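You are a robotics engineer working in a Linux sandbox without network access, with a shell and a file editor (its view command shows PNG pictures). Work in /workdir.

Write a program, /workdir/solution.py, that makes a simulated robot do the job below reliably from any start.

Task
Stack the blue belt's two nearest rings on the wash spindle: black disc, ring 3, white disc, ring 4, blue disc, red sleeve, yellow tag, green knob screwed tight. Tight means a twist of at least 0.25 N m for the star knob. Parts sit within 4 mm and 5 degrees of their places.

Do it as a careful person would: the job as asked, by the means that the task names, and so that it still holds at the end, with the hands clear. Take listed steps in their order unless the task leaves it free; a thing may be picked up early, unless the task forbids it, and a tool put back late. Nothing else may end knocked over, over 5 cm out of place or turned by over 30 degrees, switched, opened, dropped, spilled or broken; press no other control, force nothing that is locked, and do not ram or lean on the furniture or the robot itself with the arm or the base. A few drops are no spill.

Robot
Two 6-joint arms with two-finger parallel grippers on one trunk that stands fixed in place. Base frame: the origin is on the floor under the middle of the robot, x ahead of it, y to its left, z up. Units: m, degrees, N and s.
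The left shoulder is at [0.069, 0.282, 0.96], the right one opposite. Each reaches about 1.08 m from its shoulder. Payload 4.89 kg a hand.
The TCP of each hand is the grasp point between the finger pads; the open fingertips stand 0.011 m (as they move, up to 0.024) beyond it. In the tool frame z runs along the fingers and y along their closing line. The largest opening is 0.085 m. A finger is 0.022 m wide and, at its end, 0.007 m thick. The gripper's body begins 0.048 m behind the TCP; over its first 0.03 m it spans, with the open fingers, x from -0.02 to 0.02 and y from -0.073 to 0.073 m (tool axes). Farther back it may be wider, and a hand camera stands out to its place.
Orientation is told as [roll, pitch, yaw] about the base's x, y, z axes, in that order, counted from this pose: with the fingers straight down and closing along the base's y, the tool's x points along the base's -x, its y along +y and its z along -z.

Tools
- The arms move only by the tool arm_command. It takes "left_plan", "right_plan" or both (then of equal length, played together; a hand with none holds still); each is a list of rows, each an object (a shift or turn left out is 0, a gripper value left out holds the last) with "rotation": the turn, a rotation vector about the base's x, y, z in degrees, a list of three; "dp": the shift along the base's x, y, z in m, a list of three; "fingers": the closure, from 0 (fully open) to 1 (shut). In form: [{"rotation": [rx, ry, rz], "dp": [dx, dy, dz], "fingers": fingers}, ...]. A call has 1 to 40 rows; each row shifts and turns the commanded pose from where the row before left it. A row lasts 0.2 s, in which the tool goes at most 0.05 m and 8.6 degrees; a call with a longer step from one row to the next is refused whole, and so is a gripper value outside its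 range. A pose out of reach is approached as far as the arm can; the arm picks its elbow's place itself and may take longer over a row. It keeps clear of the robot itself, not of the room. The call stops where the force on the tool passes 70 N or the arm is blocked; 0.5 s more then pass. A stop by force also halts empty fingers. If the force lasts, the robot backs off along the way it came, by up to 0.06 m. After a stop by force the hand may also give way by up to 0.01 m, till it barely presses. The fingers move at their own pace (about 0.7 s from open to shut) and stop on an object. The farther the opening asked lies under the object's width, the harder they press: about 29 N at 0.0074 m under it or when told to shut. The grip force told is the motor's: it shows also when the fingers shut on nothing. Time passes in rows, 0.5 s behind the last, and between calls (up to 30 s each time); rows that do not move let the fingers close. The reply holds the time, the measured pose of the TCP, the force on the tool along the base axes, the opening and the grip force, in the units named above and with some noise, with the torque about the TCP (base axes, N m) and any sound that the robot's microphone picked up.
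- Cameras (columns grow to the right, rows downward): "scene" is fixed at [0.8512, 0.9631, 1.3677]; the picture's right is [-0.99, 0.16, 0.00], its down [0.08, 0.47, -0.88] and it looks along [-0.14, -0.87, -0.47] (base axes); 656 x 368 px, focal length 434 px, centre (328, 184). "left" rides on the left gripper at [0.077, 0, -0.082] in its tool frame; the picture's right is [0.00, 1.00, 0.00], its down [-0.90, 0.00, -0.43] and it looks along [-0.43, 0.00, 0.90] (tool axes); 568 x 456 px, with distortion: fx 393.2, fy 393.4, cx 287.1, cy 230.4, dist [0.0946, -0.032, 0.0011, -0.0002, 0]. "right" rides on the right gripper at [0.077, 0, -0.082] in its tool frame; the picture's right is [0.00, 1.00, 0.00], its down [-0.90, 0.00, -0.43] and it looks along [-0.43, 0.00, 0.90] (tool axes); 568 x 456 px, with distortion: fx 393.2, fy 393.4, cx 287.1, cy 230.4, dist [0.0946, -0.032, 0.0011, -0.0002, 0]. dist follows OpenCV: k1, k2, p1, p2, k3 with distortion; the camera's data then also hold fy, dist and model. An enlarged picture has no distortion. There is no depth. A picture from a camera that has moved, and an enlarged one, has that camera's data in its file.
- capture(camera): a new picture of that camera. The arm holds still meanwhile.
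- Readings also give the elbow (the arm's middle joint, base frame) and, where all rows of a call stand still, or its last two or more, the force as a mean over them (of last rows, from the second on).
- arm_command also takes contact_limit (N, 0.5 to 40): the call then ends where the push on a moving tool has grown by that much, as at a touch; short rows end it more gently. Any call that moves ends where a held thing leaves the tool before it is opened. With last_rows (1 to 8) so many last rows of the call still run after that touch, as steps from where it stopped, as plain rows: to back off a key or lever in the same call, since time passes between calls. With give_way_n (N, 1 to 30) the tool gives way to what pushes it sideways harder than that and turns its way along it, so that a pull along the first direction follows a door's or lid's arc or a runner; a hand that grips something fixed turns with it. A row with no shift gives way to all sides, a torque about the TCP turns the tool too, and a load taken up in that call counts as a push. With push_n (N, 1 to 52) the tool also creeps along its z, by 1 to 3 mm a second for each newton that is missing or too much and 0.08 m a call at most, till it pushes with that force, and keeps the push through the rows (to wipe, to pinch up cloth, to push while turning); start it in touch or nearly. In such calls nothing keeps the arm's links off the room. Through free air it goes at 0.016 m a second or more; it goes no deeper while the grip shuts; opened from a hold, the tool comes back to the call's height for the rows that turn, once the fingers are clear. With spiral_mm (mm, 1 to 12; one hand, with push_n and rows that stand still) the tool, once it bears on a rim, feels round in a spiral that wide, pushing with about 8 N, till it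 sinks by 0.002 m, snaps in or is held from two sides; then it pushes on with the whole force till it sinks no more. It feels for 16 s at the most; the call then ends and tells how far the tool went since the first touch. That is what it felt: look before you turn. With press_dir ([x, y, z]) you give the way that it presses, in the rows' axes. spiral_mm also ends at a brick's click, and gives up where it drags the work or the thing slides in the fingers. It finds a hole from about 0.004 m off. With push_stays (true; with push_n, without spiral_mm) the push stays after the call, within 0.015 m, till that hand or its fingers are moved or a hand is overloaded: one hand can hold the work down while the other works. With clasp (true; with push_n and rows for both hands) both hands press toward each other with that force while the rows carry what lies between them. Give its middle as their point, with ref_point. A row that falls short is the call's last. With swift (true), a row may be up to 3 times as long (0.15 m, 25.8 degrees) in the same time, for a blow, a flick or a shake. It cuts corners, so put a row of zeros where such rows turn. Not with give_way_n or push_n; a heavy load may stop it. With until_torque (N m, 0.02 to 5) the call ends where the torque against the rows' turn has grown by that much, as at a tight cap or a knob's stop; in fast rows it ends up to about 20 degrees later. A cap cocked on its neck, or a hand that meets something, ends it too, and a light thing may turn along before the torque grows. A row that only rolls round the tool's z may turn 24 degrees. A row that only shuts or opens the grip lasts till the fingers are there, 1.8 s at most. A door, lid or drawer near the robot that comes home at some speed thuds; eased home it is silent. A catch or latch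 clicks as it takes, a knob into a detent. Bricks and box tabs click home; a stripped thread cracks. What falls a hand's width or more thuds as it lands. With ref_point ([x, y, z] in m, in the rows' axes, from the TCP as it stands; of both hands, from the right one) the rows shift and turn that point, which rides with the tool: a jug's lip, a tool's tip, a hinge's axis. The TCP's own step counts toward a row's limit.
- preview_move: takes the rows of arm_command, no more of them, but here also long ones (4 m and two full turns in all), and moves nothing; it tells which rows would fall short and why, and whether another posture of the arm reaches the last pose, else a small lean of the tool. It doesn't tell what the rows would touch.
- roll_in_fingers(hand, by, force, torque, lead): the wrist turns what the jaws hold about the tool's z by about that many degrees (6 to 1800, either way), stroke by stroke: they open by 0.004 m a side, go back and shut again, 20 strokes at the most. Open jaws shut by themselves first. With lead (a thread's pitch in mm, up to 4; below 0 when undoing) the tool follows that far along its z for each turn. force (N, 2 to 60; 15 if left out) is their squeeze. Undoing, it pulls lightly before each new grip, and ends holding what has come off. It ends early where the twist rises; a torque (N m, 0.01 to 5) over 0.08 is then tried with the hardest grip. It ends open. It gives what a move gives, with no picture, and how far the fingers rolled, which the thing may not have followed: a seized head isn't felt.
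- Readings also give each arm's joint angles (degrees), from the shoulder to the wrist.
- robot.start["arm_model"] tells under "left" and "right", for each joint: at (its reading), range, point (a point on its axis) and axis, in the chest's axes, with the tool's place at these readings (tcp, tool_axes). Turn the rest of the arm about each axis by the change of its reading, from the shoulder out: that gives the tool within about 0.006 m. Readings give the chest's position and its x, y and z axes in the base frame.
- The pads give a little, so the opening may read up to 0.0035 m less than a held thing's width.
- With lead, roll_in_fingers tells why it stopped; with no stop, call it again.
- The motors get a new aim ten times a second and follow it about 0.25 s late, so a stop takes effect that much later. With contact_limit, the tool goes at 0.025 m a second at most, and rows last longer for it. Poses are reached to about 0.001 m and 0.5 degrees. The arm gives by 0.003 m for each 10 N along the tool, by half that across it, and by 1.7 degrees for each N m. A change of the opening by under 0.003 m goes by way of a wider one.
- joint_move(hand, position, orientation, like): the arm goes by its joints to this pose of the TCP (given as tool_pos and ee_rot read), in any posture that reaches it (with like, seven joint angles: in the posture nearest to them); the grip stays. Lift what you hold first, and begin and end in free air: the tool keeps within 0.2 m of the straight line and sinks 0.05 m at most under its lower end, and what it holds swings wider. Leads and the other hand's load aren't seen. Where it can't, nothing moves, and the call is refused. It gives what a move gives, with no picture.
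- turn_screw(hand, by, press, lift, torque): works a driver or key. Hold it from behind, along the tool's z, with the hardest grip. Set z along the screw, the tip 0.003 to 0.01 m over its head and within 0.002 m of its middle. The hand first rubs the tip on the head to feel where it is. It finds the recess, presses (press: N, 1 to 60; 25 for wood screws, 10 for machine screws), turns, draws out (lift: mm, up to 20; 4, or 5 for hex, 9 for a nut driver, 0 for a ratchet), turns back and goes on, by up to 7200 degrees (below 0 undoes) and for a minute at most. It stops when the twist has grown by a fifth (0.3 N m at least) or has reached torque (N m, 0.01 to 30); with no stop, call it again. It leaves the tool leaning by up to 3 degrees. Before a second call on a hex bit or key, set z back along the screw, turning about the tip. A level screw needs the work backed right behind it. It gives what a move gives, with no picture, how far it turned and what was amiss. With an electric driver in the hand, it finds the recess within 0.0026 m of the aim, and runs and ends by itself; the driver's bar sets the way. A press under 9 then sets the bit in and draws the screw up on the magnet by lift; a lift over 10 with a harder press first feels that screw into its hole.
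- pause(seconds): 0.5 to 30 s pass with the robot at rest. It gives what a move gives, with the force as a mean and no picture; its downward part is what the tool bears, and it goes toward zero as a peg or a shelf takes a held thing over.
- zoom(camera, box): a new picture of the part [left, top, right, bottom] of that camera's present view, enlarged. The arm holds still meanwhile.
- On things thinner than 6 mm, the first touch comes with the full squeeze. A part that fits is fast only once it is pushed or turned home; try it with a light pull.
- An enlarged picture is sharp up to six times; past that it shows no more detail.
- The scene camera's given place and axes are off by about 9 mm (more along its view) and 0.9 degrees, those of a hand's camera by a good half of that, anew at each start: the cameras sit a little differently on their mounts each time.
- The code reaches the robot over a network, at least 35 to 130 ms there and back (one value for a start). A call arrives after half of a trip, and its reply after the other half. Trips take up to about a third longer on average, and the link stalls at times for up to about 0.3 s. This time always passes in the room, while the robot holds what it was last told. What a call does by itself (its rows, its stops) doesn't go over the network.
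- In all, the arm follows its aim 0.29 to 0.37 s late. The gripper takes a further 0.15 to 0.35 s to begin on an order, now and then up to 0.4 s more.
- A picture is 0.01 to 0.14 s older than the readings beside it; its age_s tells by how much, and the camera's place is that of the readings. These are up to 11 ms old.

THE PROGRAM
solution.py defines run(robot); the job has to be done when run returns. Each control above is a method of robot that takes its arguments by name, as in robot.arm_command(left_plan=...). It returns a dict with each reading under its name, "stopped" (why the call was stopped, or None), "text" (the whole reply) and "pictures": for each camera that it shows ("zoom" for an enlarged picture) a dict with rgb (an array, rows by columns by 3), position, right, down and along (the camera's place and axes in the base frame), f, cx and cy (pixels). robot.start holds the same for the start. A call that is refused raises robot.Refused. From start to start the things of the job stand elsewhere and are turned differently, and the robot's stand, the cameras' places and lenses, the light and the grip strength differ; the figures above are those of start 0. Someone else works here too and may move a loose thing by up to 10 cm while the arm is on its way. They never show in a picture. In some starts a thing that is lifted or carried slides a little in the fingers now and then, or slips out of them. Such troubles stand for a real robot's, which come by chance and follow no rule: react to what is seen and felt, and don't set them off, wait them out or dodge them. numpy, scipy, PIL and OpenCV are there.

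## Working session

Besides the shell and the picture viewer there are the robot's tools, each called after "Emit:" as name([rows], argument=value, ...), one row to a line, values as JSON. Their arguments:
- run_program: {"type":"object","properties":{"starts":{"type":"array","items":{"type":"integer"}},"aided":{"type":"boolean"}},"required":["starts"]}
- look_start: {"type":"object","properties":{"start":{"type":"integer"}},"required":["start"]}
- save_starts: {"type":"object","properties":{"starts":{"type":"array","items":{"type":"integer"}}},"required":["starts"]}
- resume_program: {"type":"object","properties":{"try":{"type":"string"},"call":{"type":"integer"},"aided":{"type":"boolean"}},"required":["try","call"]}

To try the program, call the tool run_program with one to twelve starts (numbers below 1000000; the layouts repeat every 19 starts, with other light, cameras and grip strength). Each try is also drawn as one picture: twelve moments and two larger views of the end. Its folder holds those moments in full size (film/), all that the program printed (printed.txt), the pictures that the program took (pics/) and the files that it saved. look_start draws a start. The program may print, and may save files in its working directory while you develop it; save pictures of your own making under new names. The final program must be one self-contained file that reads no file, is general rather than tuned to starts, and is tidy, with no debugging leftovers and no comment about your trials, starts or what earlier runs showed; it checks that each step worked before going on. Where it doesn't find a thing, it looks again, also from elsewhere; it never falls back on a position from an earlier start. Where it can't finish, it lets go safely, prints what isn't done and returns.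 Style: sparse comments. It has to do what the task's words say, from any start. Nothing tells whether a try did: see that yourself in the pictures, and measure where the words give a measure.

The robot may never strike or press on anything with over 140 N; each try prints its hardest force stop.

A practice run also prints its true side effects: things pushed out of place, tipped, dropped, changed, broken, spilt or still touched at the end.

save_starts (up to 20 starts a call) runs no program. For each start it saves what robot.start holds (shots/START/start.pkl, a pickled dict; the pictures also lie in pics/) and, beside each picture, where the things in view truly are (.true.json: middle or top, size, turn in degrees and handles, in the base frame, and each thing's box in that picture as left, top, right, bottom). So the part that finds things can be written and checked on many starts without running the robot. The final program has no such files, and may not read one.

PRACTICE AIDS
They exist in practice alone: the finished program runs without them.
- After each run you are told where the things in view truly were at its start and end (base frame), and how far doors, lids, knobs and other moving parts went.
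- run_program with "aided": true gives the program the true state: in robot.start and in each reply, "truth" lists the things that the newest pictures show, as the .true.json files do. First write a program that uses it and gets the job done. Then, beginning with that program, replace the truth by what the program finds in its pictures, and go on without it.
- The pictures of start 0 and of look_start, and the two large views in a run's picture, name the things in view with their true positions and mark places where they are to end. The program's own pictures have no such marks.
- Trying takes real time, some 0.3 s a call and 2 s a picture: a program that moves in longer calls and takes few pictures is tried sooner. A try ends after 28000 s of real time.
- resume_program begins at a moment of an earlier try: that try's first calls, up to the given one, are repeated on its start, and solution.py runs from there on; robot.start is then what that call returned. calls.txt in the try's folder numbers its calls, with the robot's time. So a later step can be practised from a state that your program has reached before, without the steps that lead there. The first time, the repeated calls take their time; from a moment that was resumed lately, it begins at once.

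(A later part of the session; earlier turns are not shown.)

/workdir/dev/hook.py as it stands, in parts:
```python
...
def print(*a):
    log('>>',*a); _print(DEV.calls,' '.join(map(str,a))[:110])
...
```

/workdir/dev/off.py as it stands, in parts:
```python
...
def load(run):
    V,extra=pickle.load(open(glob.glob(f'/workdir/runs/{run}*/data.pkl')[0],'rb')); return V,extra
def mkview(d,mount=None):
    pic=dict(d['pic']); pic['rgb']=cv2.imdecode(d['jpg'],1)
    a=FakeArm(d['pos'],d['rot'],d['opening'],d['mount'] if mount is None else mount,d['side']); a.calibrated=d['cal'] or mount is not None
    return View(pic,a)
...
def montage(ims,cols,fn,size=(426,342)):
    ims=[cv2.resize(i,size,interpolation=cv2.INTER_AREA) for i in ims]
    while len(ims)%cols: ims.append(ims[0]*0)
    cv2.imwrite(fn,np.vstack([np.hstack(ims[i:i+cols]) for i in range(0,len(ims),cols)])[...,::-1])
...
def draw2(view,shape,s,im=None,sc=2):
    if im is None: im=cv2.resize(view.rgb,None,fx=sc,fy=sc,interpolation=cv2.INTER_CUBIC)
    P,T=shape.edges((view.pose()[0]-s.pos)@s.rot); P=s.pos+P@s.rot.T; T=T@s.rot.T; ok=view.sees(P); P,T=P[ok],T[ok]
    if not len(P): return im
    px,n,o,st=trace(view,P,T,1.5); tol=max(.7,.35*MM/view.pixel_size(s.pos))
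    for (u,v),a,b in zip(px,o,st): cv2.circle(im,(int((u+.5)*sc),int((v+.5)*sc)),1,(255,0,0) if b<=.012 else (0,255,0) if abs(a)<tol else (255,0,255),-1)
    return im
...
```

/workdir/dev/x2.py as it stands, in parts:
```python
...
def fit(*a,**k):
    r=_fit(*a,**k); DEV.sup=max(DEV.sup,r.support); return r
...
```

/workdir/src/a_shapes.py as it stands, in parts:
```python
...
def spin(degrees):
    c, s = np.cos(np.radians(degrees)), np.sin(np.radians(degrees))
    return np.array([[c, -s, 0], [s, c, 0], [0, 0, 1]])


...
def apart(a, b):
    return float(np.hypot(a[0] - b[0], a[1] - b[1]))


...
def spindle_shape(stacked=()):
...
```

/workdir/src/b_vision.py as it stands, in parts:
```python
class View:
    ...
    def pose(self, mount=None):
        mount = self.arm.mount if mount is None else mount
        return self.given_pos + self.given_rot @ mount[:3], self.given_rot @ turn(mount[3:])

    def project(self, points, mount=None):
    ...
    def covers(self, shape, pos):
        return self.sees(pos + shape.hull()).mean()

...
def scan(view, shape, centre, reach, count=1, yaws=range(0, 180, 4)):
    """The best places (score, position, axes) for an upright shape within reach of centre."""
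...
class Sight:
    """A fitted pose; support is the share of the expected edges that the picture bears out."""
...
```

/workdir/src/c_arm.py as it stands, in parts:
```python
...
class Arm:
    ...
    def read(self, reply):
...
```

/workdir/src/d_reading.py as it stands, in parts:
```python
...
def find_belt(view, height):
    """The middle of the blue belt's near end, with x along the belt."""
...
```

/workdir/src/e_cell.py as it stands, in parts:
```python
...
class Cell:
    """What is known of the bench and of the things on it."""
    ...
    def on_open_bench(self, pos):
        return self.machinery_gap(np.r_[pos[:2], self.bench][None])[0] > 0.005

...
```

Emit:
run_program(starts=[5,6,9,11,14,15,16,19,22,29,32,37], aided=true)

```text
start 5: the program ran to its end; ended at 764 s after 289 calls; force stops 0; side effects: none; picture: runs/016_start5/film.png
truly, at the start (base frame, m): wash spindle middle [0.654, -0.13, 0.874], turned 141.0 degrees; black disc middle [0.572, 0.27, 0.809], turned 152.0 degrees; white disc middle [0.586, 0.067, 0.815], turned 83.0 degrees; blue disc middle [0.69, 0.181, 0.816], turned -71.0 degrees; red sleeve middle [0.55, 0.368, 0.81], turned 86.0 degrees; yellow lot tag middle [0.542, 0.174, 0.805], turned -109.0 degrees; steel ring middle [0.829, -0.273, 0.893], turned 12.0 degrees; steel ring middle [0.945, -0.26, 0.893], turned -65.0 degrees; star knob middle [0.693, 0.372, 0.811], turned -46.0 degrees; bench scale tare button middle [0.774, 0.415, 0.819], slid to -0.0 (shut 0.0, open 0.002); steel ring middle [0.809, 0.293, 0.818], turned -90.0 degrees
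truly, at the end (base frame, m): wash spindle middle [0.654, -0.13, 0.874], turned 141.0 degrees; black disc middle [0.654, -0.131, 0.829], turned 113.0 degrees; white disc middle [0.655, -0.131, 0.855], turned 68.0 degrees; blue disc middle [0.654, -0.131, 0.888], turned -96.0 degrees; red sleeve middle [0.654, -0.13, 0.914], turned 46.0 degrees; yellow lot tag middle [0.654, -0.131, 0.929], turned -135.0 degrees; steel ring middle [0.654, -0.13, 0.839], turned 26.0 degrees; steel ring middle [0.655, -0.131, 0.871], turned -55.0 degrees; star knob middle [0.654, -0.13, 0.945], turned -117.0 degrees
truly, parts that move: bench scale tare button slides from 0 (shut) to 2 (open) mm: -0 at the start, -0 to -0 on the way, -0 at the end; gauge block drawer slides from 0 (shut) to 360 (open) mm: 0 at the start, 0 to 0 on the way, 0 at the end; demagnetiser pulse button slides from 0 (shut) to 4 (open) mm: -0 at the start, -0 to -0 on the way, -0 at the end; height gauge zero button slides from 0 (shut) to 4 (open) mm: -0 at the start, -0 to -0 on the way, -0 at the end; gauge platen slides from 0 (shut) to 55 (open) mm: -0 at the start, -0 to -0 on the way, -0 at the end
289 All parts are stacked and the knob is tight.

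start 6: the program ran to its end; ended at 773 s after 282 calls; force stops 0; side effects: none; picture: runs/016_start6/film.png
truly, at the start (base frame, m): wash spindle middle [0.688, -0.264, 0.874], turned 2.0 degrees; black disc middle [0.612, 0.33, 0.809], turned 71.0 degrees; white disc middle [0.65, -0.001, 0.815], turned -110.0 degrees; blue disc middle [0.725, 0.272, 0.816], turned 14.0 degrees; red sleeve middle [0.606, 0.206, 0.81], turned 119.0 degrees; yellow lot tag middle [0.744, 0.013, 0.805], turned 139.0 degrees; steel ring middle [0.907, -0.31, 0.893], turned -20.0 degrees; steel ring middle [0.995, -0.311, 0.893], turned -65.0 degrees; star knob middle [0.638, 0.137, 0.811], turned -62.0 degrees; steel ring middle [0.859, 0.243, 0.818], turned -90.0 degrees; parts tray middle [0.905, 0.15, 0.809], turned -90.0 degrees
truly, at the end (base frame, m): wash spindle middle [0.688, -0.264, 0.874], turned 2.0 degrees; black disc middle [0.688, -0.265, 0.829], turned 21.0 degrees; white disc middle [0.688, -0.264, 0.855], turned -136.0 degrees; blue disc middle [0.689, -0.265, 0.888], turned -26.0 degrees; red sleeve middle [0.689, -0.265, 0.914], turned 83.0 degrees; yellow lot tag middle [0.689, -0.264, 0.929], turned 102.0 degrees; steel ring middle [0.688, -0.265, 0.839], turned 25.0 degrees; steel ring middle [0.688, -0.264, 0.871], turned -61.0 degrees; star knob middle [0.688, -0.264, 0.945], turned -125.0 degrees
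truly, parts that move: bench scale tare button slides from 0 (shut) to 2 (open) mm: -0 at the start, -0 to -0 on the way, -0 at the end; gauge block drawer slides from 0 (shut) to 360 (open) mm: 0 at the start, 0 to 0 on the way, 0 at the end; height gauge zero button slides from 0 (shut) to 4 (open) mm: -0 at the start, -0 to -0 on the way, -0 at the end; gauge platen slides from 0 (shut) to 55 (open) mm: -0 at the start, -0 to -0 on the way, -0 at the end
282 All parts are stacked and the knob is tight.

start 9: the program ran to its end; ended at 869 s after 308 calls; force stops 0; side effects: none; picture: runs/016_start9/film.png
truly, at the start (base frame, m): wash spindle middle [0.574, -0.105, 0.874], turned 20.0 degrees; black disc middle [0.451, 0.155, 0.809], turned -97.0 degrees; white disc middle [0.544, 0.03, 0.815], turned -17.0 degrees; blue disc middle [0.588, 0.325, 0.816], turned -96.0 degrees; red sleeve middle [0.542, 0.423, 0.81], turned 49.0 degrees; yellow lot tag middle [0.609, 0.184, 0.805], turned 8.0 degrees; steel ring middle [0.768, -0.216, 0.893], turned -22.0 degrees; steel ring middle [0.915, -0.187, 0.893], turned 150.0 degrees; star knob middle [0.466, 0.325, 0.811], turned 28.0 degrees; steel ring middle [0.709, 0.343, 0.818], turned -90.0 degrees; bench scale tare button middle [0.674, 0.465, 0.819], slid to -0.0 (shut 0.0, open 0.002); steel ring middle [0.802, 0.343, 0.818], turned -39.0 degrees; parts tray middle [0.755, 0.25, 0.809], turned -90.0 degrees; steel ring middle [0.802, 0.25, 0.818], turned -22.0 degrees; bench scale middle [0.76, 0.52, 0.809], turned -90.0 degrees; demagnetiser pulse button middle [0.918, 0.318, 0.856], slid to -0.0 (shut 0.0, open 0.004)
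truly, at the end (base frame, m): wash spindle middle [0.57, -0.102, 0.874], turned 18.0 degrees; black disc middle [0.569, -0.102, 0.829], turned -109.0 degrees; white disc middle [0.57, -0.102, 0.855], turned -23.0 degrees; blue disc middle [0.57, -0.103, 0.888], turned -146.0 degrees; red sleeve middle [0.57, -0.103, 0.914], turned -10.0 degrees; yellow lot tag middle [0.57, -0.102, 0.929], turned -37.0 degrees; steel ring middle [0.569, -0.102, 0.839], turned -12.0 degrees; steel ring middle [0.569, -0.101, 0.871], turned 159.0 degrees; star knob middle [0.57, -0.102, 0.945], turned -54.0 degrees
truly, parts that move: bench scale tare button slides from 0 (shut) to 2 (open) mm: -0 at the start, -0 to -0 on the way, -0 at the end; demagnetiser pulse button slides from 0 (shut) to 4 (open) mm: -0 at the start, -0 to -0 on the way, -0 at the end; gauge block drawer slides from 0 (shut) to 360 (open) mm: 0 at the start, 0 to 0 on the way, 0 at the end; height gauge zero button slides from 0 (shut) to 4 (open) mm: -0 at the start, -0 to -0 on the way, -0 at the end; gauge platen slides from 0 (shut) to 55 (open) mm: -0 at the start, -0 to -0 on the way, -0 at the end; demagnetiser switch turns from 0 (shut) to 60 (open) degrees: 0 at the start, 0 to 0 on the way, 0 at the end
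83 Trying again: the black disc is not seen in its place.
178 Trying again: the blue disc is not where it was.
308 All parts are stacked and the knob is tight.

start 11: the program ran to its end; ended at 712 s after 278 calls; force stops 0; side effects: none; picture: runs/016_start11/film.png
truly, at the start (base frame, m): wash spindle middle [0.578, -0.097, 0.874], turned -93.0 degrees; black disc middle [0.507, 0.095, 0.809], turned 145.0 degrees; white disc middle [0.625, 0.077, 0.815], turned 130.0 degrees; blue disc middle [0.481, 0.362, 0.816], turned 180.0 degrees; red sleeve middle [0.618, 0.308, 0.81], turned -163.0 degrees; yellow lot tag middle [0.631, 0.429, 0.805], turned -141.0 degrees; steel ring middle [0.796, -0.21, 0.893], turned -23.0 degrees; steel ring middle [0.917, -0.216, 0.893], turned -65.0 degrees; star knob middle [0.502, 0.269, 0.811], turned -54.0 degrees; steel ring middle [0.759, 0.343, 0.818], turned -90.0 degrees; bench scale tare button middle [0.724, 0.465, 0.819], slid to -0.0 (shut 0.0, open 0.002); parts tray middle [0.805, 0.25, 0.809], turned -90.0 degrees
truly, at the end (base frame, m): wash spindle middle [0.578, -0.097, 0.874], turned -93.0 degrees; black disc middle [0.578, -0.097, 0.829], turned 125.0 degrees; white disc middle [0.578, -0.097, 0.855], turned 116.0 degrees; blue disc middle [0.578, -0.097, 0.888], turned 140.0 degrees; red sleeve middle [0.578, -0.096, 0.914], turned 157.0 degrees; yellow lot tag middle [0.578, -0.097, 0.929], turned 164.0 degrees; steel ring middle [0.578, -0.097, 0.839], turned 8.0 degrees; steel ring middle [0.578, -0.097, 0.871], turned -55.0 degrees; star knob middle [0.578, -0.097, 0.945], turned -115.0 degrees
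truly, parts that move: bench scale tare button slides from 0 (shut) to 2 (open) mm: -0 at the start, -0 to -0 on the way, -0 at the end; gauge block drawer slides from 0 (shut) to 360 (open) mm: 0 at the start, 0 to 0 on the way, 0 at the end; gauge platen slides from 0 (shut) to 55 (open) mm: -0 at the start, -0 to -0 on the way, -0 at the end; demagnetiser pulse button slides from 0 (shut) to 4 (open) mm: -0 at the start, -0 to -0 on the way, -0 at the end
278 All parts are stacked and the knob is tight.

start 14: the program ran to its end; ended at 697 s after 272 calls; force stops 0; side effects: none; picture: runs/016_start14/film.png
truly, at the start (base frame, m): wash spindle middle [0.557, 0.015, 0.874], turned -96.0 degrees; black disc middle [0.465, 0.174, 0.809], turned 155.0 degrees; white disc middle [0.58, 0.189, 0.815], turned 91.0 degrees; blue disc middle [0.455, 0.522, 0.816], turned 94.0 degrees; red sleeve middle [0.478, 0.324, 0.81], turned -176.0 degrees; yellow lot tag middle [0.539, 0.467, 0.805], turned -93.0 degrees; steel ring middle [0.74, -0.162, 0.893], turned -20.0 degrees; steel ring middle [0.845, -0.16, 0.893], turned -65.0 degrees; star knob middle [0.602, 0.301, 0.811], turned -124.0 degrees; bench scale tare button middle [0.674, 0.515, 0.819], slid to -0.0 (shut 0.0, open 0.002); steel ring middle [0.709, 0.393, 0.818], turned -90.0 degrees; bench scale middle [0.76, 0.57, 0.809], turned -90.0 degrees; steel ring middle [0.802, 0.393, 0.818], turned -39.0 degrees; parts tray middle [0.755, 0.3, 0.809], turned -90.0 degrees; steel ring middle [0.802, 0.3, 0.818], turned -22.0 degrees; demagnetiser pulse button middle [0.918, 0.368, 0.856], slid to -0.0 (shut 0.0, open 0.004)
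truly, at the end (base frame, m): wash spindle middle [0.557, 0.015, 0.874], turned -96.0 degrees; black disc middle [0.556, 0.015, 0.829], turned 134.0 degrees; white disc middle [0.556, 0.015, 0.855], turned 71.0 degrees; blue disc middle [0.556, 0.015, 0.888], turned 24.0 degrees; red sleeve middle [0.556, 0.015, 0.914], turned 160.0 degrees; yellow lot tag middle [0.556, 0.015, 0.929], turned -148.0 degrees; steel ring middle [0.556, 0.015, 0.839], turned 10.0 degrees; steel ring middle [0.557, 0.015, 0.871], turned -60.0 degrees; star knob middle [0.557, 0.015, 0.945], turned 176.0 degrees
truly, parts that move: bench scale tare button slides from 0 (shut) to 2 (open) mm: -0 at the start, -0 to -0 on the way, -0 at the end; demagnetiser pulse button slides from 0 (shut) to 4 (open) mm: -0 at the start, -0 to -0 on the way, -0 at the end; gauge block drawer slides from 0 (shut) to 360 (open) mm: 0 at the start, 0 to 0 on the way, 0 at the end; ramp roller turns from 0 (shut) to 360 (open) degrees: 0 at the start, 0 to 0 on the way, 0 at the end
272 All parts are stacked and the knob is tight.

start 15: the program ran to its end; ended at 864 s after 313 calls; force stops 0; side effects: none; picture: runs/016_start15/film.png
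truly, at the start (base frame, m): wash spindle middle [0.591, -0.189, 0.874], turned -108.0 degrees; black disc middle [0.48, -0.035, 0.809], turned 103.0 degrees; white disc middle [0.639, -0.031, 0.815], turned -12.0 degrees; blue disc middle [0.628, 0.154, 0.816], turned -100.0 degrees; red sleeve middle [0.633, 0.362, 0.81], turned -15.0 degrees; yellow lot tag middle [0.496, 0.094, 0.805], turned 167.0 degrees; steel ring middle [0.789, -0.265, 0.893], turned -22.0 degrees; steel ring middle [0.895, -0.26, 0.893], turned -65.0 degrees; star knob middle [0.602, 0.267, 0.811], turned -22.0 degrees; steel ring middle [0.759, 0.293, 0.818], turned -90.0 degrees; bench scale tare button middle [0.724, 0.415, 0.819], slid to -0.0 (shut 0.0, open 0.002); parts tray middle [0.805, 0.2, 0.809], turned -90.0 degrees; steel ring middle [0.852, 0.2, 0.818], turned -22.0 degrees; steel ring middle [0.852, 0.293, 0.818], turned -39.0 degrees; bench scale middle [0.81, 0.47, 0.809], turned -90.0 degrees
truly, at the end (base frame, m): wash spindle middle [0.591, -0.19, 0.874], turned -108.0 degrees; white disc middle [0.591, -0.19, 0.855], turned -19.0 degrees; blue disc middle [0.591, -0.19, 0.888], turned -125.0 degrees; red sleeve middle [0.591, -0.189, 0.914], turned -65.0 degrees; yellow lot tag middle [0.591, -0.19, 0.929], turned 153.0 degrees; steel ring middle [0.591, -0.191, 0.839], turned 0.0 degrees; steel ring middle [0.592, -0.189, 0.871], turned -49.0 degrees; star knob middle [0.591, -0.19, 0.945], turned -98.0 degrees
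truly, parts that move: bench scale tare button slides from 0 (shut) to 2 (open) mm: -0 at the start, -0 to -0 on the way, -0 at the end; gauge block drawer slides from 0 (shut) to 360 (open) mm: 0 at the start, 0 to 0 on the way, 0 at the end; demagnetiser pulse button slides from 0 (shut) to 4 (open) mm: -0 at the start, -0 to -0 on the way, -0 at the end
178 Trying again: the blue disc did not come free.
242 Trying again: the yellow tag is not where it was.
313 All parts are stacked and the knob is tight.

start 16: the program ran to its end; ended at 778 s after 284 calls; force stops 0; side effects: none; picture: runs/016_start16/film.png
truly, at the start (base frame, m): wash spindle middle [0.738, -0.094, 0.874], turned -1.0 degrees; black disc middle [0.584, 0.159, 0.809], turned 84.0 degrees; white disc middle [0.697, 0.061, 0.815], turned -19.0 degrees; blue disc middle [0.73, 0.189, 0.816], turned -113.0 degrees; red sleeve middle [0.685, 0.386, 0.81], turned 115.0 degrees; yellow lot tag middle [0.573, 0.303, 0.805], turned -61.0 degrees; steel ring middle [0.92, -0.258, 0.893], turned -21.0 degrees; steel ring middle [1.044, -0.256, 0.893], turned -152.0 degrees; star knob middle [0.659, 0.31, 0.811], turned -137.0 degrees; bench scale tare button middle [0.824, 0.415, 0.819], slid to -0.0 (shut 0.0, open 0.002); steel ring middle [0.859, 0.293, 0.818], turned -90.0 degrees
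truly, at the end (base frame, m): wash spindle middle [0.738, -0.094, 0.874], turned -1.0 degrees; black disc middle [0.739, -0.094, 0.829], turned 73.0 degrees; white disc middle [0.739, -0.094, 0.855], turned -29.0 degrees; blue disc middle [0.738, -0.094, 0.888], turned -134.0 degrees; red sleeve middle [0.738, -0.094, 0.914], turned 75.0 degrees; yellow lot tag middle [0.738, -0.094, 0.929], turned -86.0 degrees; steel ring middle [0.738, -0.093, 0.839], turned -7.0 degrees; steel ring middle [0.738, -0.094, 0.871], turned -142.0 degrees; star knob middle [0.738, -0.094, 0.945], turned 165.0 degrees
truly, parts that move: bench scale tare button slides from 0 (shut) to 2 (open) mm: -0 at the start, -0 to -0 on the way, -0 at the end; gauge block drawer slides from 0 (shut) to 360 (open) mm: 0 at the start, 0 to 0 on the way, 0 at the end; gauge platen slides from 0 (shut) to 55 (open) mm: -0 at the start, -0 to -0 on the way, -0 at the end; demagnetiser pulse button slides from 0 (shut) to 4 (open) mm: -0 at the start, -0 to -0 on the way, -0 at the end
284 All parts are stacked and the knob is tight.

start 19: the program ran to its end; ended at 281 s after 131 calls; force stops 0; side effects: none; picture: runs/016_start19/film.png
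truly, at the start (base frame, m): wash spindle middle [0.756, -0.11, 0.874], turned 116.0 degrees; black disc middle [0.605, 0.231, 0.809], turned -125.0 degrees; white disc middle [0.688, 0.065, 0.815], turned -25.0 degrees; blue disc middle [0.738, 0.184, 0.816], turned 145.0 degrees; red sleeve middle [0.689, 0.284, 0.81], turned 128.0 degrees; yellow lot tag middle [0.673, 0.451, 0.805], turned -177.0 degrees; steel ring middle [0.938, -0.208, 0.893], turned -17.0 degrees; steel ring middle [1.045, -0.211, 0.893], turned -65.0 degrees; star knob middle [0.788, 0.357, 0.811], turned 154.0 degrees
truly, at the end (base frame, m): wash spindle middle [0.754, -0.109, 0.874], turned 117.0 degrees; black disc middle [0.754, -0.109, 0.829], turned -149.0 degrees; white disc middle [0.688, 0.065, 0.815], turned -25.0 degrees; blue disc middle [0.738, 0.184, 0.816], turned 145.0 degrees; red sleeve middle [0.689, 0.284, 0.81], turned 128.0 degrees; yellow lot tag middle [0.673, 0.451, 0.805], turned -177.0 degrees; steel ring middle [0.938, -0.208, 0.893], turned -17.0 degrees; steel ring middle [1.045, -0.211, 0.893], turned -65.0 degrees; star knob middle [0.788, 0.357, 0.811], turned 154.0 degrees
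truly, parts that move: gauge block drawer slides from 0 (shut) to 360 (open) mm: 0 at the start, 0 to 0 on the way, 0 at the end; bench scale tare button slides from 0 (shut) to 2 (open) mm: -0 at the start, -0 to -0 on the way, -0 at the end; demagnetiser pulse button slides from 0 (shut) to 4 (open) mm: -0 at the start, -0 to -0 on the way, -0 at the end
81 Trying again: the black disc is not seen in its place.
127 Stopped: the black disc was not found again.
131 Not done: black disc, ring 3, white disc, ring 4, blue disc, red sleeve, yellow tag, green knob.

start 22: the program ran to its end; ended at 94 s after 37 calls; force stops 0; side effects: none; picture: runs/016_start22/film.png
truly, at the start (base frame, m): wash spindle middle [0.829, -0.049, 0.874], turned 131.0 degrees; black disc middle [0.555, 0.174, 0.809], turned -145.0 degrees; white disc middle [0.615, 0.05, 0.815], turned 161.0 degrees; blue disc middle [0.743, 0.213, 0.816], turned -75.0 degrees; red sleeve middle [0.752, 0.387, 0.81], turned 59.0 degrees; yellow lot tag middle [0.75, 0.121, 0.805], turned 148.0 degrees; steel ring middle [0.9, -0.206, 0.893], turned -17.0 degrees; steel ring middle [0.995, -0.21, 0.893], turned -65.0 degrees; star knob middle [0.643, 0.3, 0.811], turned -81.0 degrees; steel ring middle [0.859, 0.343, 0.818], turned -90.0 degrees; bench scale tare button middle [0.824, 0.465, 0.819], slid to -0.0 (shut 0.0, open 0.002); parts tray middle [0.905, 0.25, 0.809], turned -90.0 degrees; steel ring middle [0.952, 0.343, 0.818], turned -39.0 degrees; gauge block drawer middle [0.703, 0.43, 0.687], slid to 0.0 (shut 0.0, open 0.36); steel ring middle [0.952, 0.25, 0.818], turned -22.0 degrees; bench scale middle [0.91, 0.52, 0.809], turned -90.0 degrees
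truly, at the end (base frame, m): wash spindle middle [0.829, -0.049, 0.874], turned 131.0 degrees; black disc middle [0.555, 0.174, 0.809], turned -145.0 degrees; white disc middle [0.615, 0.05, 0.815], turned 161.0 degrees; blue disc middle [0.743, 0.213, 0.816], turned -75.0 degrees; red sleeve middle [0.752, 0.387, 0.81], turned 59.0 degrees; yellow lot tag middle [0.75, 0.121, 0.805], turned 148.0 degrees; steel ring middle [0.9, -0.206, 0.893], turned -17.0 degrees; steel ring middle [0.995, -0.21, 0.893], turned -65.0 degrees; star knob middle [0.643, 0.3, 0.811], turned -81.0 degrees
truly, parts that move: bench scale tare button slides from 0 (shut) to 2 (open) mm: -0 at the start, -0 to -0 on the way, -0 at the end; gauge block drawer slides from 0 (shut) to 360 (open) mm: 0 at the start, 0 to 0 on the way, 0 at the end
33 Stopped: not found on the bench: spindle.
37 Not done: black disc, ring 3, white disc, ring 4, blue disc, red sleeve, yellow tag, green knob.

start 29: the program ran to its end; ended at 738 s after 269 calls; force stops 0; side effects: none; picture: runs/016_start29/film.png
truly, at the start (base frame, m): wash spindle middle [0.663, -0.411, 0.874], turned 102.0 degrees; black disc middle [0.737, -0.085, 0.809], turned -1.0 degrees; white disc middle [0.609, 0.202, 0.815], turned -18.0 degrees; blue disc middle [0.709, 0.126, 0.816], turned -90.0 degrees; red sleeve middle [0.524, 0.174, 0.81], turned -141.0 degrees; yellow lot tag middle [0.577, 0.061, 0.805], turned 16.0 degrees; steel ring middle [0.84, -0.305, 0.893], turned -15.0 degrees; steel ring middle [0.987, -0.286, 0.893], turned -145.0 degrees; star knob middle [0.559, -0.11, 0.811], turned 35.0 degrees
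truly, at the end (base frame, m): wash spindle middle [0.663, -0.411, 0.874], turned 101.0 degrees; black disc middle [0.663, -0.412, 0.829], turned -26.0 degrees; white disc middle [0.664, -0.411, 0.855], turned -73.0 degrees; blue disc middle [0.663, -0.412, 0.888], turned -130.0 degrees; red sleeve middle [0.663, -0.411, 0.914], turned 168.0 degrees; yellow lot tag middle [0.664, -0.411, 0.929], turned -29.0 degrees; steel ring middle [0.663, -0.411, 0.839], turned -30.0 degrees; steel ring middle [0.664, -0.411, 0.871], turned -155.0 degrees; star knob middle [0.663, -0.411, 0.945], turned -34.0 degrees
truly, parts that move: bench scale tare button slides from 0 (shut) to 2 (open) mm: -0 at the start, -0 to -0 on the way, -0 at the end; gauge block drawer slides from 0 (shut) to 360 (open) mm: 0 at the start, 0 to 0 on the way, 0 at the end; gauge platen slides from 0 (shut) to 55 (open) mm: -0 at the start, -0 to -0 on the way, -0 at the end; height gauge zero button slides from 0 (shut) to 4 (open) mm: -0 at the start, -0 to -0 on the way, -0 at the end; height gauge lever turns from 0 (shut) to 60 (open) degrees: -0 at the start, -0 to -0 on the way, -0 at the end; demagnetiser pulse button slides from 0 (shut) to 4 (open) mm: -0 at the start, -0 to -0 on the way, -0 at the end
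269 All parts are stacked and the knob is tight.

start 32: the program ran to its end; ended at 715 s after 260 calls; force stops 0; side effects: none; picture: runs/016_start32/film.png
truly, at the start (base frame, m): wash spindle middle [0.534, -0.158, 0.874], turned 56.0 degrees; black disc middle [0.436, 0.043, 0.809], turned 42.0 degrees; white disc middle [0.55, 0.037, 0.815], turned -36.0 degrees; blue disc middle [0.605, 0.195, 0.816], turned -99.0 degrees; red sleeve middle [0.528, 0.215, 0.81], turned 176.0 degrees; yellow lot tag middle [0.453, 0.226, 0.805], turned -66.0 degrees; steel ring middle [0.759, -0.299, 0.893], turned 10.0 degrees; steel ring middle [0.882, -0.31, 0.893], turned 112.0 degrees; star knob middle [0.462, 0.334, 0.811], turned 40.0 degrees; steel ring middle [0.709, 0.243, 0.818], turned -90.0 degrees; bench scale tare button middle [0.674, 0.365, 0.819], slid to -0.0 (shut 0.0, open 0.002); parts tray middle [0.755, 0.15, 0.809], turned -90.0 degrees; steel ring middle [0.802, 0.243, 0.818], turned -39.0 degrees; steel ring middle [0.802, 0.15, 0.818], turned -22.0 degrees; bench scale middle [0.76, 0.42, 0.809], turned -90.0 degrees; demagnetiser pulse button middle [0.918, 0.218, 0.856], slid to -0.0 (shut 0.0, open 0.004)
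truly, at the end (base frame, m): wash spindle middle [0.534, -0.158, 0.874], turned 56.0 degrees; black disc middle [0.535, -0.158, 0.829], turned 17.0 degrees; white disc middle [0.535, -0.158, 0.855], turned -51.0 degrees; blue disc middle [0.534, -0.158, 0.888], turned -149.0 degrees; red sleeve middle [0.535, -0.158, 0.914], turned 141.0 degrees; yellow lot tag middle [0.535, -0.158, 0.929], turned -107.0 degrees; steel ring middle [0.534, -0.158, 0.839], turned 30.0 degrees; steel ring middle [0.534, -0.157, 0.871], turned 123.0 degrees; star knob middle [0.534, -0.158, 0.945], turned -32.0 degrees
truly, parts that move: bench scale tare button slides from 0 (shut) to 2 (open) mm: -0 at the start, -0 to -0 on the way, -0 at the end; demagnetiser pulse button slides from 0 (shut) to 4 (open) mm: -0 at the start, -0 to -0 on the way, -0 at the end; gauge block drawer slides from 0 (shut) to 360 (open) mm: 0 at the start, 0 to 0 on the way, 0 at the end
260 All parts are stacked and the knob is tight.

start 37: the program ran to its end; ended at 792 s after 308 calls; force stops 0; side effects: none; picture: runs/016_start37/film.png
truly, at the start (base frame, m): wash spindle middle [0.803, -0.171, 0.874], turned 142.0 degrees; black disc middle [0.621, -0.096, 0.809], turned 29.0 degrees; white disc middle [0.697, 0.016, 0.815], turned 53.0 degrees; blue disc middle [0.67, 0.161, 0.816], turned -119.0 degrees; red sleeve middle [0.543, 0.159, 0.81], turned 141.0 degrees; yellow lot tag middle [0.552, 0.092, 0.805], turned 94.0 degrees; steel ring middle [0.826, -0.336, 0.893], turned -41.0 degrees; steel ring middle [1.026, -0.328, 0.893], turned -57.0 degrees; star knob middle [0.637, 0.307, 0.811], turned 113.0 degrees; steel ring middle [0.809, 0.243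, 0.818], turned -90.0 degrees; bench scale tare button middle [0.774, 0.365, 0.819], slid to -0.0 (shut 0.0, open 0.002); parts tray middle [0.855, 0.15, 0.809], turned -90.0 degrees; steel ring middle [0.902, 0.15, 0.818], turned -22.0 degrees; steel ring middle [0.902, 0.243, 0.818], turned -39.0 degrees
truly, at the end (base frame, m): wash spindle middle [0.803, -0.171, 0.874], turned 142.0 degrees; black disc middle [0.803, -0.171, 0.829], turned 19.0 degrees; white disc middle [0.803, -0.171, 0.855], turned 37.0 degrees; blue disc middle [0.803, -0.171, 0.888], turned -144.0 degrees; red sleeve middle [0.803, -0.171, 0.914], turned 117.0 degrees; yellow lot tag middle [0.803, -0.171, 0.929], turned 88.0 degrees; steel ring middle [0.803, -0.171, 0.839], turned -12.0 degrees; steel ring middle [0.804, -0.171, 0.871], turned -32.0 degrees; star knob middle [0.803, -0.171, 0.945], turned 20.0 degrees
truly, parts that move: bench scale tare button slides from 0 (shut) to 2 (open) mm: -0 at the start, -0 to -0 on the way, -0 at the end; gauge block drawer slides from 0 (shut) to 360 (open) mm: 0 at the start, 0 to 0 on the way, 0 at the end; demagnetiser pulse button slides from 0 (shut) to 4 (open) mm: -0 at the start, -0 to -0 on the way, -0 at the end; height gauge zero button slides from 0 (shut) to 4 (open) mm: -0 at the start, -0 to -0 on the way, -0 at the end; gauge platen slides from 0 (shut) to 55 (open) mm: -0 at the start, -0 to -0 on the way, -0 at the end; demagnetiser switch turns from 0 (shut) to 60 (open) degrees: 0 at the start, 0 to 0 on the way, 0 at the end
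308 All parts are stacked and the knob is tight.
```

```bash
cd /workdir; cat dev/off.py; for s in 19 9; do echo "=== $s"; grep -n -m1 -A28 "TAKE black" runs/016_start$s/log.txt | cut -c1-200; done; echo; cat runs/016_start22/log.txt
```

```text
import sys,glob,pickle,json,time
for f in sorted(glob.glob('/workdir/src/[a-y]_*.py')): exec(compile(open(f).read(),f,'exec'))
class FakeArm:
    def __init__(s,pos,rot,opening=.085,mount=None,side=''): s.pos,s.rot,s.opening=pos,rot,opening; s.mount=np.zeros(6) if mount is None else mount; s.calibrated=mount is not None; s.side=side
def rmat(rpy): return Rotation.from_euler('xyz',rpy,degrees=True).as_matrix()@FINGERS_DOWN
TN={'black disc':'black disc','white disc':'white disc','blue disc':'blue disc','red sleeve':'red sleeve','yellow tag':'yellow lot tag','green knob':'star knob','spindle':'wash spindle'}
def draw(view,shape,s,im=None,sc=2):
    if im is None: im=cv2.resize(view.rgb,None,fx=sc,fy=sc,interpolation=cv2.INTER_CUBIC)
    P,T=shape.edges((view.pose()[0]-s.pos)@s.rot); P=s.pos+P@s.rot.T
    for (u,v),ok in zip(view.project(P),view.sees(P)): cv2.circle(im,(int((u+.5)*sc),int((v+.5)*sc)),1,(255,0,255) if ok else (0,160,255),-1)
    return im
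def load(run):
    V,extra=pickle.load(open(glob.glob(f'/workdir/runs/{run}*/data.pkl')[0],'rb')); return V,extra
def mkview(d,mount=None):
    pic=dict(d['pic']); pic['rgb']=cv2.imdecode(d['jpg'],1)
    a=FakeArm(d['pos'],d['rot'],d['opening'],d['mount'] if mount is None else mount,d['side']); a.calibrated=d['cal'] or mount is not None
    return View(pic,a)
def tpos(d,name):
    x=[x for x in d['truth'] if x['name']==TN.get(name,name)]
    return (np.array(x[0]['centre']),x[0]['yaw']) if x else None
def montage(ims,cols,fn,size=(426,342)):
    ims=[cv2.resize(i,size,interpolation=cv2.INTER_AREA) for i in ims]
    while len(ims)%cols: ims.append(ims[0]*0)
    cv2.imwrite(fn,np.vstack([np.hstack(ims[i:i+cols]) for i in range(0,len(ims),cols)])[...,::-1])
class FR:
    def __init__(s,d): s.start=d
def world(s):
    d=pickle.load(open(f'shots/{s}/start.pkl','rb')); th=json.load(open(f'shots/{s}/pics/000_scene.true.json'))['things']
    arms=[Arm(FR(d),h) for h in('left','right')]; c=Cell()
    g=lambda n:[x for x in th if x['name']==n]
    for n in BENCH_PARTS: c.parts[n]=Sight(np.r_[g(TN[n])[0]['centre'][:2],.8],np.eye(3))
    sp=g('wash spindle')[0]; c.spindle=Sight(np.r_[sp['centre'][:2],.8],spin(sp['yaw']))
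    rs=sorted([x['centre'] for x in g('steel ring') if x['centre'][2]>.85]); tr=sorted([x['centre'] for x in g('steel ring') if x['centre'][2]<.85])[0]
    for n,r in zip(RINGS,rs): c.parts[n]=Sight(np.r_[r[:2],.88],np.eye(3))
    c.belt=Sight(np.array([tr[0]-.043,tr[1]-.553,.88]),np.eye(3))
    c.spots=[c.parts[n].pos for n in BENCH_PARTS]+[c.spindle.pos]
    return arms,c
def boxes(view,c,im,sc):
    for x0,x1,y0,y1,top in MACHINERY:
        x1=min(x1,.3); y1=min(y1,.6)
        P=np.vstack([np.linspace(a,b,60) for a,b in zip([(x0,y0,0),(x1,y0,0),(x1,y1,0),(x0,y1,0)],[(x1,y0,0),(x1,y1,0),(x0,y1,0),(x0,y0,0)])])
        P=c.belt.pos+P@c.belt.rot.T; P[:,2]=c.bench+top
        for u,v in view.project(P): cv2.circle(im,(int((u+.5)*sc),int((v+.5)*sc)),1,(255,0,255),-1)
def mm(v): return (np.array(v)*1e3).round(1).tolist()
def draw2(view,shape,s,im=None,sc=2):
    if im is None: im=cv2.resize(view.rgb,None,fx=sc,fy=sc,interpolation=cv2.INTER_CUBIC)
    P,T=shape.edges((view.pose()[0]-s.pos)@s.rot); P=s.pos+P@s.rot.T; T=T@s.rot.T; ok=view.sees(P); P,T=P[ok],T[ok]
    if not len(P): return im
    px,n,o,st=trace(view,P,T,1.5); tol=max(.7,.35*MM/view.pixel_size(s.pos))
    for (u,v),a,b in zip(px,o,st): cv2.circle(im,(int((u+.5)*sc),int((v+.5)*sc)),1,(255,0,0) if b<=.012 else (0,255,0) if abs(a)<tol else (255,0,255),-1)
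    return im
def bycall(V,c): return [d for d in V if d['call']==c][0]
def truepos(d,n,near=None):
    xs=[np.array(x['centre']) for x in d['truth'] if x['name']==TN.get(n,'steel ring')]
    c=min(xs,key=lambda c:np.linalg.norm(c-(d['pos'] if near is None else near))); return c-UP*(.074 if n=='spindle' else SHAPES[n].height/2)
=== 19
6:[52 102] TAKE black disc left 45 110 80 relay None
7-[62 128]   took True err [-0.0, -0.5, -0.7] tilt 0 0.0559 [-0.4, 0.3, 0.4]
8-[65 136]   load sup 0.86 shift [0.2, 0.1, 1.3] y 0.1 tilt 45.3 err [0.1, -0.3, 0.3] tilt 0
9-[65 136]   spindle 0.78 [756.1, -110.8, 799.3] err [0.1, -0.8, -0.2] tilt 0
10-[67 138]   load sup 0.86 shift [0.7, 0.2, -0.0] y 0.3 tilt 44.9 err [0.1, 0.2, 0.2] tilt 1
11-[74 154]   touch h 21.5 off [-0.1, 1.2] F [0.9, 0.4, 0.3] lim 6
12-[75 172]   spiral h 20.8 off [-2.2, 1.8] None
13-[81 181]   on spindle black disc None sup 0.32 err [2.1, -1.8, -0.7] tilt 0
14-[81 181] >> Trying again: the black disc is not seen in its place.
15-[89 196]   on spindle black disc None sup 0.37 err [2.1, -1.8, -0.7] tilt 0
16-[127 274] >> Stopped: the black disc was not found again.
17-[131 281] >> Not done: black disc, ring 3, white disc, ring 4, blue disc, red sleeve, yellow tag, green knob.
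=== 9
6:[52 106] TAKE black disc left 45 -110 -120 relay None
7-[62 133]   took True err [0.2, -0.2, -0.9] tilt 0 0.0547 [1.0, 0.1, 0.0]
8-[65 142]   load sup 0.77 shift [0.3, 0.1, 0.8] y 0.1 tilt 45.7 err [-0.4, -0.7, -0.1] tilt 0
9-[65 142]   spindle 0.82 [574.8, -104.6, 799.1] err [0.8, 0.4, -0.4] tilt 0
10-[67 145]   load sup 0.79 shift [0.2, 0.1, -0.1] y 0.2 tilt 45.9 err [-0.3, 0.1, 0.1] tilt 0
11-[71 153]   touch h 125.5 off [-0.4, -0.3] F [-0.1, -2.0, -0.4] lim 4
12-[72 166]   spiral h 46.5 off [-0.3, -0.2] None
13-[73 166]   load sup 0.53 shift [0.4, -0.2, -0.1] y -0.1 tilt 46.7 err [0.3, 0.1, -0.5] tilt 0
14-[76 170]   touch h 27.5 off [0.1, -0.4] F [-0.5, -0.8, -1.5] lim 6
15-[77 188]   spiral h 20.8 off [-5.6, 2.5] None
16-[83 198]   on spindle black disc None sup 0.25 err [5.8, -2.6, -0.9] tilt 0
17-[83 198] >> Trying again: the black disc is not seen in its place.
18-[88 211]   MOVED {'spindle': ([-5.0, 2.0, 0.0], 'err [-0.2, -0.6, -0.4] tilt 0')}
19-[91 214]   on spindle black disc -0.1 sup 0.68 err [0.8, -0.6, -0.9] tilt 0
20-[91 214] TAKE ring 3 right 45 -120 -110 relay None
21-[100 234]   took True err [0.7, 0.1, -0.9] tilt 0 0.0798 [-1.3, 0.4, 0.2]
22-[103 240]   load sup 0.82 shift [-0.2, 0.5, -0.3] y 0.6 tilt 44.9 err [0.9, 0.4, -1.1] tilt 0
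23-[103 240]   spindle 0.73 [570.0, -102.0, 799.1] err [0.0, -0.0, -0.4] tilt 0
24-[105 242]   load sup 0.80 shift [0.0, -0.1, -0.2] y 0.5 tilt 44.7 err [0.3, -0.1, -1.0] tilt 0
25-[110 258]   touch h 25.6 off [0.0, 0.4] F [0.1, -0.3, -2.4] lim 6
26-[116 266]   on spindle ring 3 -1.4 sup 0.89 err [0.0, -0.0, -0.9] tilt 0
27-[116 266] TAKE white disc left 45 125 115 relay None
28-[124 290]   took True err [-0.3, 0.3, -0.9] tilt 0 0.0557 [-0.4, -0.1, -0.2]
29-[127 295]   load sup 0.90 shift [-0.2, 0.7, 0.7] y 0.7 tilt 45.3 err [-0.6, 0.2, -0.1] tilt 0
30-[127 295]   spindle 0.81 [569.2, -102.3, 799.1] err [-0.8, -0.3, -0.4] tilt 0
31-[129 297]   load sup 0.89 shift [0.1, -0.3, 0.4] y 0.4 tilt 45.3 err [-0.2, 0.3, -0.5] tilt 0
32-[134 306]   touch h 126.3 off [0.6, -0.0] F [-0.5, 0.5, -1.2] lim 4
33-[135 319]   spiral h 46.0 off [0.3, 0.2] None
34-[136 319]   load sup 0.58 shift [0.1, 0.3, -0.1] y 0.6 tilt 45.5 err [-0.8, -0.0, -0.0] tilt 2

[33 86] >> Stopped: not found on the bench: spindle.
[37 94] >> Not done: black disc, ring 3, white disc, ring 4, blue disc, red sleeve, yellow tag, green knob.
```

```bash
cd /workdir; grep -B4 -A14 "did not come free" runs/016_start15/log.txt | cut -c1-220; grep -B3 -A8 "tag is not where" runs/016_start15/log.txt | cut -c1-220;  grep -B3 -A8 "blue disc is not where" runs/016_start9/log.txt | cut -c1-220; for d in runs/016_start*; do echo $d $(grep "on spindle" $d/log.txt | sed 's/.*sup \([0-9.]*\).*/\1/' | tr '\n' ' ') "| sp" $(grep "  spindle" $d/log.txt | awk '{print $4}' | tr '\n' ' ') "| load" $(grep "load sup" $d/log.txt | awk '{print $5}' | sort | head -3 | tr '\n' ' '); done
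```

```text
[165 362] TAKE blue disc left 45 125 95 relay None
[177 391]   took True err [-0.0, 0.1, -0.8] tilt 0 0.0392 [1.0, -0.4, 0.2]
[178 393]   ! arm_command stopped in row 6 (left hand): the held thing left the tool; the commanded pose is now the measured one []
[178 393]   touch h 23.8 off [36.5, 343.5] F [0.3, 0.0, 0.1] lim 15
[178 393] >> Trying again: the blue disc did not come free.
[188 412]   on spindle blue disc None sup 0.41 err [-37.2, -343.8, 71.2] tilt 0
[191 420] TAKE blue disc left 45 125 95 relay None
[200 442]   took True err [-0.2, 0.3, -0.8] tilt 0 0.0389 [-0.2, -0.5, 0.4]
[203 449]   load sup 0.91 shift [0.4, -0.2, 0.2] y -0.2 tilt 44.7 err [-0.2, 1.0, -0.7] tilt 0
[203 449]   spindle 0.52 [591.5, -189.4, 799.5] err [0.5, 0.6, -0.0] tilt 0
[205 452]   load sup 0.85 shift [0.5, 0.4, 0.2] y 0.2 tilt 45.0 err [-0.5, 1.4, -0.2] tilt 0
[208 459]   touch h 125.9 off [0.2, -0.1] F [-0.1, 0.5, -0.8] lim 4
[209 466]   spiral h 71.9 off [-0.7, -0.4] stopped in row 3 (left hand): it sank and bears again, or is held from two sides; the commanded pose is now the measured one
[215 473]   on spindle blue disc 1.0 sup 0.77 err [0.5, 0.6, -0.8] tilt 0
[215 473] TAKE red sleeve left 45 160 110 relay None
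[222 491]   took True err [0.0, 0.5, -0.5] tilt 0 0.0271 [0.2, 0.1, 0.8]
[225 500]   load sup 0.80 shift [0.7, -0.2, 1.1] y -0.2 tilt 44.7 err [0.0, 1.3, 0.5] tilt 0
[225 500]   spindle 0.58 [591.3, -189.6, 799.5] err [0.3, 0.4, -0.0] tilt 0
[227 503]   load sup 0.85 shift [0.1, 0.3, -0.1] y 0.1 tilt 44.4 err [-0.6, 1.1, 0.4] tilt 1
[230 528]   spiral h 104.7 off [-0.8, 1.1] None
[236 535]   on spindle red sleeve -0.4 sup 0.77 err [0.3, -0.6, -0.5] tilt 0
[236 535] TAKE yellow tag right 45 -10 -40 relay None
[242 556] >> Trying again: the yellow tag is not where it was.
[248 568]   MOVED {'yellow tag': ([17.1, -72.6, -0.0], 'err [0.8, 0.0, -0.6] tilt 0')}
[251 570]   on spindle yellow tag None sup 0.15 err [78.3, -211.6, 123.5] tilt 0
[254 578] TAKE yellow tag left 45 110 95 relay None
[263 602]   took True err [-0.1, 0.7, -0.6] tilt 0 0.0479 [0.7, -0.7, -0.2]
[266 608]   load sup 0.70 shift [-0.3, -0.0, 1.2] y -0.0 tilt 44.6 err [-0.5, 1.1, 0.9] tilt 0
[266 608]   spindle 0.60 [591.3, -189.4, 799.4] err [0.3, 0.6, -0.1] tilt 0
[268 611]   load sup 0.82 shift [-0.3, 0.1, -0.2] y 0.1 tilt 44.3 err [-0.2, 0.7, 0.5] tilt 0
[271 618]   touch h 124.8 off [0.0, -0.2] F [0.5, 0.1, 1.1] lim 6
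[166 397]   touch h 57.7 off [-0.7, 0.4] F [0.3, 0.1, -3.1] lim 6
[172 404]   on spindle ring 4 -1.1 sup 0.93 err [0.9, -1.0, -0.9] tilt 0
[172 404] TAKE blue disc left 45 140 95 relay None
[178 423] >> Trying again: the blue disc is not where it was.
[188 442]   on spindle blue disc None sup 0.24 err [31.9, -446.0, 70.8] tilt 0
[191 450]   MOVED {'blue disc': ([-49.8, 19.8, -0.0], 'err [-0.3, 0.4, -1.2] tilt 0')}
[191 450] TAKE blue disc left 45 85 35 relay None
[203 474]   took True err [-0.9, 0.8, -1.2] tilt 0 0.0379 [-1.4, -0.5, -0.7]
[206 483]   load sup 0.95 shift [-1.2, 0.7, -1.1] y 0.7 tilt 44.7 err [-0.7, 1.3, -2.1] tilt 0
[206 483]   spindle 0.65 [569.4, -101.4, 799.1] err [-0.6, 0.6, -0.4] tilt 0
[208 485]   load sup 0.86 shift [0.0, 0.5, 0.7] y 1.1 tilt 44.7 err [-0.3, 1.2, -1.5] tilt 1
[213 494]   touch h 124.8 off [-0.3, -0.6] F [0.0, 0.8, -0.7] lim 4
runs/016_start11 0.92 0.98 0.89 0.96 0.86 0.73 0.84 0.82 0.88 0.78 0.76 | sp 0.79 0.74 0.72 0.69 0.72 0.64 0.69 0.61 | load 0.64 0.68 0.74
runs/016_start14 0.93 0.97 0.90 0.97 0.85 0.81 0.84 0.72 0.74 0.82 0.79 | sp 0.79 0.69 0.72 0.70 0.71 0.63 0.68 0.63 | load 0.52 0.58 0.76
runs/016_start15 0.93 0.64 0.94 0.66 0.41 0.77 0.77 0.15 0.86 0.79 0.81 0.74 0.76 | sp 0.80 0.81 0.63 0.73 0.52 0.58 0.60 0.62 | load 0.70 0.80 0.82
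runs/016_start16 0.88 0.96 0.84 0.99 0.84 0.79 0.84 0.82 0.78 0.81 0.70 | sp 0.87 0.65 0.59 0.65 0.70 0.59 0.54 0.59 | load 0.50 0.67 0.75
runs/016_start19 0.32 0.37 | sp 0.78 | load 0.86 0.86
runs/016_start22 | sp | load
runs/016_start29 0.90 0.98 0.92 0.95 0.79 0.81 0.88 0.75 0.74 0.79 0.77 | sp 0.80 0.77 0.70 0.67 0.64 0.60 0.62 0.59 | load 0.58 0.74 0.80
runs/016_start32 0.90 0.97 0.94 0.95 0.77 0.79 0.79 0.84 0.83 0.76 0.78 | sp 0.83 0.72 0.68 0.73 0.64 0.67 0.67 0.53 | load 0.75 0.79 0.80
runs/016_start37 0.91 0.96 0.92 0.90 0.79 0.81 0.84 0.89 0.85 0.74 0.81 | sp 0.90 0.58 0.73 0.70 0.73 0.63 0.67 0.66 | load 0.67 0.75 0.77
runs/016_start5 0.95 0.98 0.89 0.99 0.80 0.79 0.86 0.86 0.70 0.85 0.84 | sp 0.81 0.77 0.71 0.66 0.74 0.77 0.67 0.70 | load 0.70 0.74 0.81
runs/016_start6 0.87 0.96 0.83 0.93 0.78 0.74 0.83 0.75 0.74 0.87 0.78 | sp 0.84 0.62 0.66 0.67 0.79 0.63 0.56 0.58 | load 0.45 0.59 0.70
runs/016_start9 0.25 0.68 0.89 0.88 0.93 0.24 0.85 0.82 0.84 0.85 0.73 0.78 0.72 | sp 0.82 0.73 0.81 0.58 0.65 0.62 0.48 0.59 | load 0.53 0.58 0.70
```

```bash
cd /workdir; cat > dev/t20.py <<'E'
exec(open('dev/off.py').read())
V,ex=load('016_start22'); print(ex)
sh=spindle_shape(()); ims=[]
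c=Cell(); 
for d in V:
    v=mkview(d)
    if d is V[0] or c.belt is None:
        c.belt=find_belt(v,.88); print('belt',c.belt and (c.belt.pos,c.belt.rot[:,0]))
    tp=np.array([.829,-.049,.8])
    cov=v.covers(sh,tp)
    eye,rot=v.pose(); t=eye+rot[:,2]*(.8-eye[2])/rot[2,2]
    if cov>0.3:
        r=scan(v,sh,t,0.3,5)
        print(d['call'],d['side'],'cov %.2f'%cov,t.round(2))
        im=None
        for sc,p,R in r:
            s=fit(v,sh,p,R,(5,5,10,0,0,3))
            if apart(p,tp)<.04: print('   ',round(float(sc),2),p.round(3),'sup %.2f'%s.support,s.pos.round(3),c.on_open_bench(s.pos)); im=draw2(v,sh,s)
        ims.append(im if im is not None else v.rgb)
montage(ims[:6],3,'/tmp/m.png',(568,456))
E
python3 dev/t20.py
```

```text
{'belt': array([ 0.8270001 , -0.21540001,  0.88      ], dtype=float32), 'bench': 0.8, 'spindle': None}
belt (array([ 0.8270001 , -0.21540001,  0.88      ], dtype=float32), array([1., 0., 0.]))
5 right cov 0.91 [ 0.85 -0.27  0.8 ]
    0.71 [ 0.832 -0.053  0.8  ] sup 0.71 [ 0.829 -0.056  0.805] True
    0.44 [ 0.816 -0.067  0.8  ] sup 0.38 [ 0.815 -0.069  0.8  ] True
22 left cov 1.00 [0.72 0.05 0.8 ]
```

```bash
cd /workdir; cat > dev/t20.py <<'E'
exec(open('dev/off.py').read())
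V,ex=load('016_start22'); print(ex)
sh=spindle_shape(()); ims=[]
for d in V:
    v=mkview(d)
    tp=np.array([.829,-.049,.8])
    eye,rot=v.pose(); t=eye+rot[:,2]*(.8-eye[2])/rot[2,2]
    print(d['call'],d['side'],'cov %.2f'%v.covers(sh,tp),t.round(2),v.project(tp[None]).round())
    ims.append(draw2(v,sh,Sight(tp,spin(131))))
montage(ims[1:13],4,'/tmp/m.png',(400,321))
E
python3 dev/t20.py
```

```text
{'belt': array([ 0.8270001 , -0.21540001,  0.88      ], dtype=float32), 'bench': 0.8, 'spindle': None}
5 right cov 0.91 [ 0.85 -0.27  0.8 ] [[456. 219.]]
8 left cov 0.00 [0.6  0.42 0.8 ] [[-95. 415.]]
10 left cov 0.00 [0.6  0.16 0.8 ] [[121. 410.]]
13 right cov 0.25 [ 0.6 -0.1  0.8] [[326. 407.]]
15 right cov 0.00 [ 0.6  -0.36  0.8 ] [[536. 413.]]
17 right cov 0.00 [ 0.75 -0.23  0.8 ] [[438. 295.]]
19 right cov 0.00 [ 0.5  -0.23  0.8 ] [[427. 479.]]
22 left cov 1.00 [0.72 0.05 0.8 ] [[206. 320.]]
24 left cov 0.00 [0.5  0.03 0.8 ] [[227. 479.]]
26 left cov 0.00 [0.75 0.29 0.8 ] [[ -3. 298.]]
28 left cov 0.00 [0.5  0.29 0.8 ] [[ 23. 483.]]
30 left cov 0.00 [0.6  0.62 0.8 ] [[-258.  416.]]
33 right cov 0.00 [ 0.6  -0.56  0.8 ] [[707. 416.]]
```

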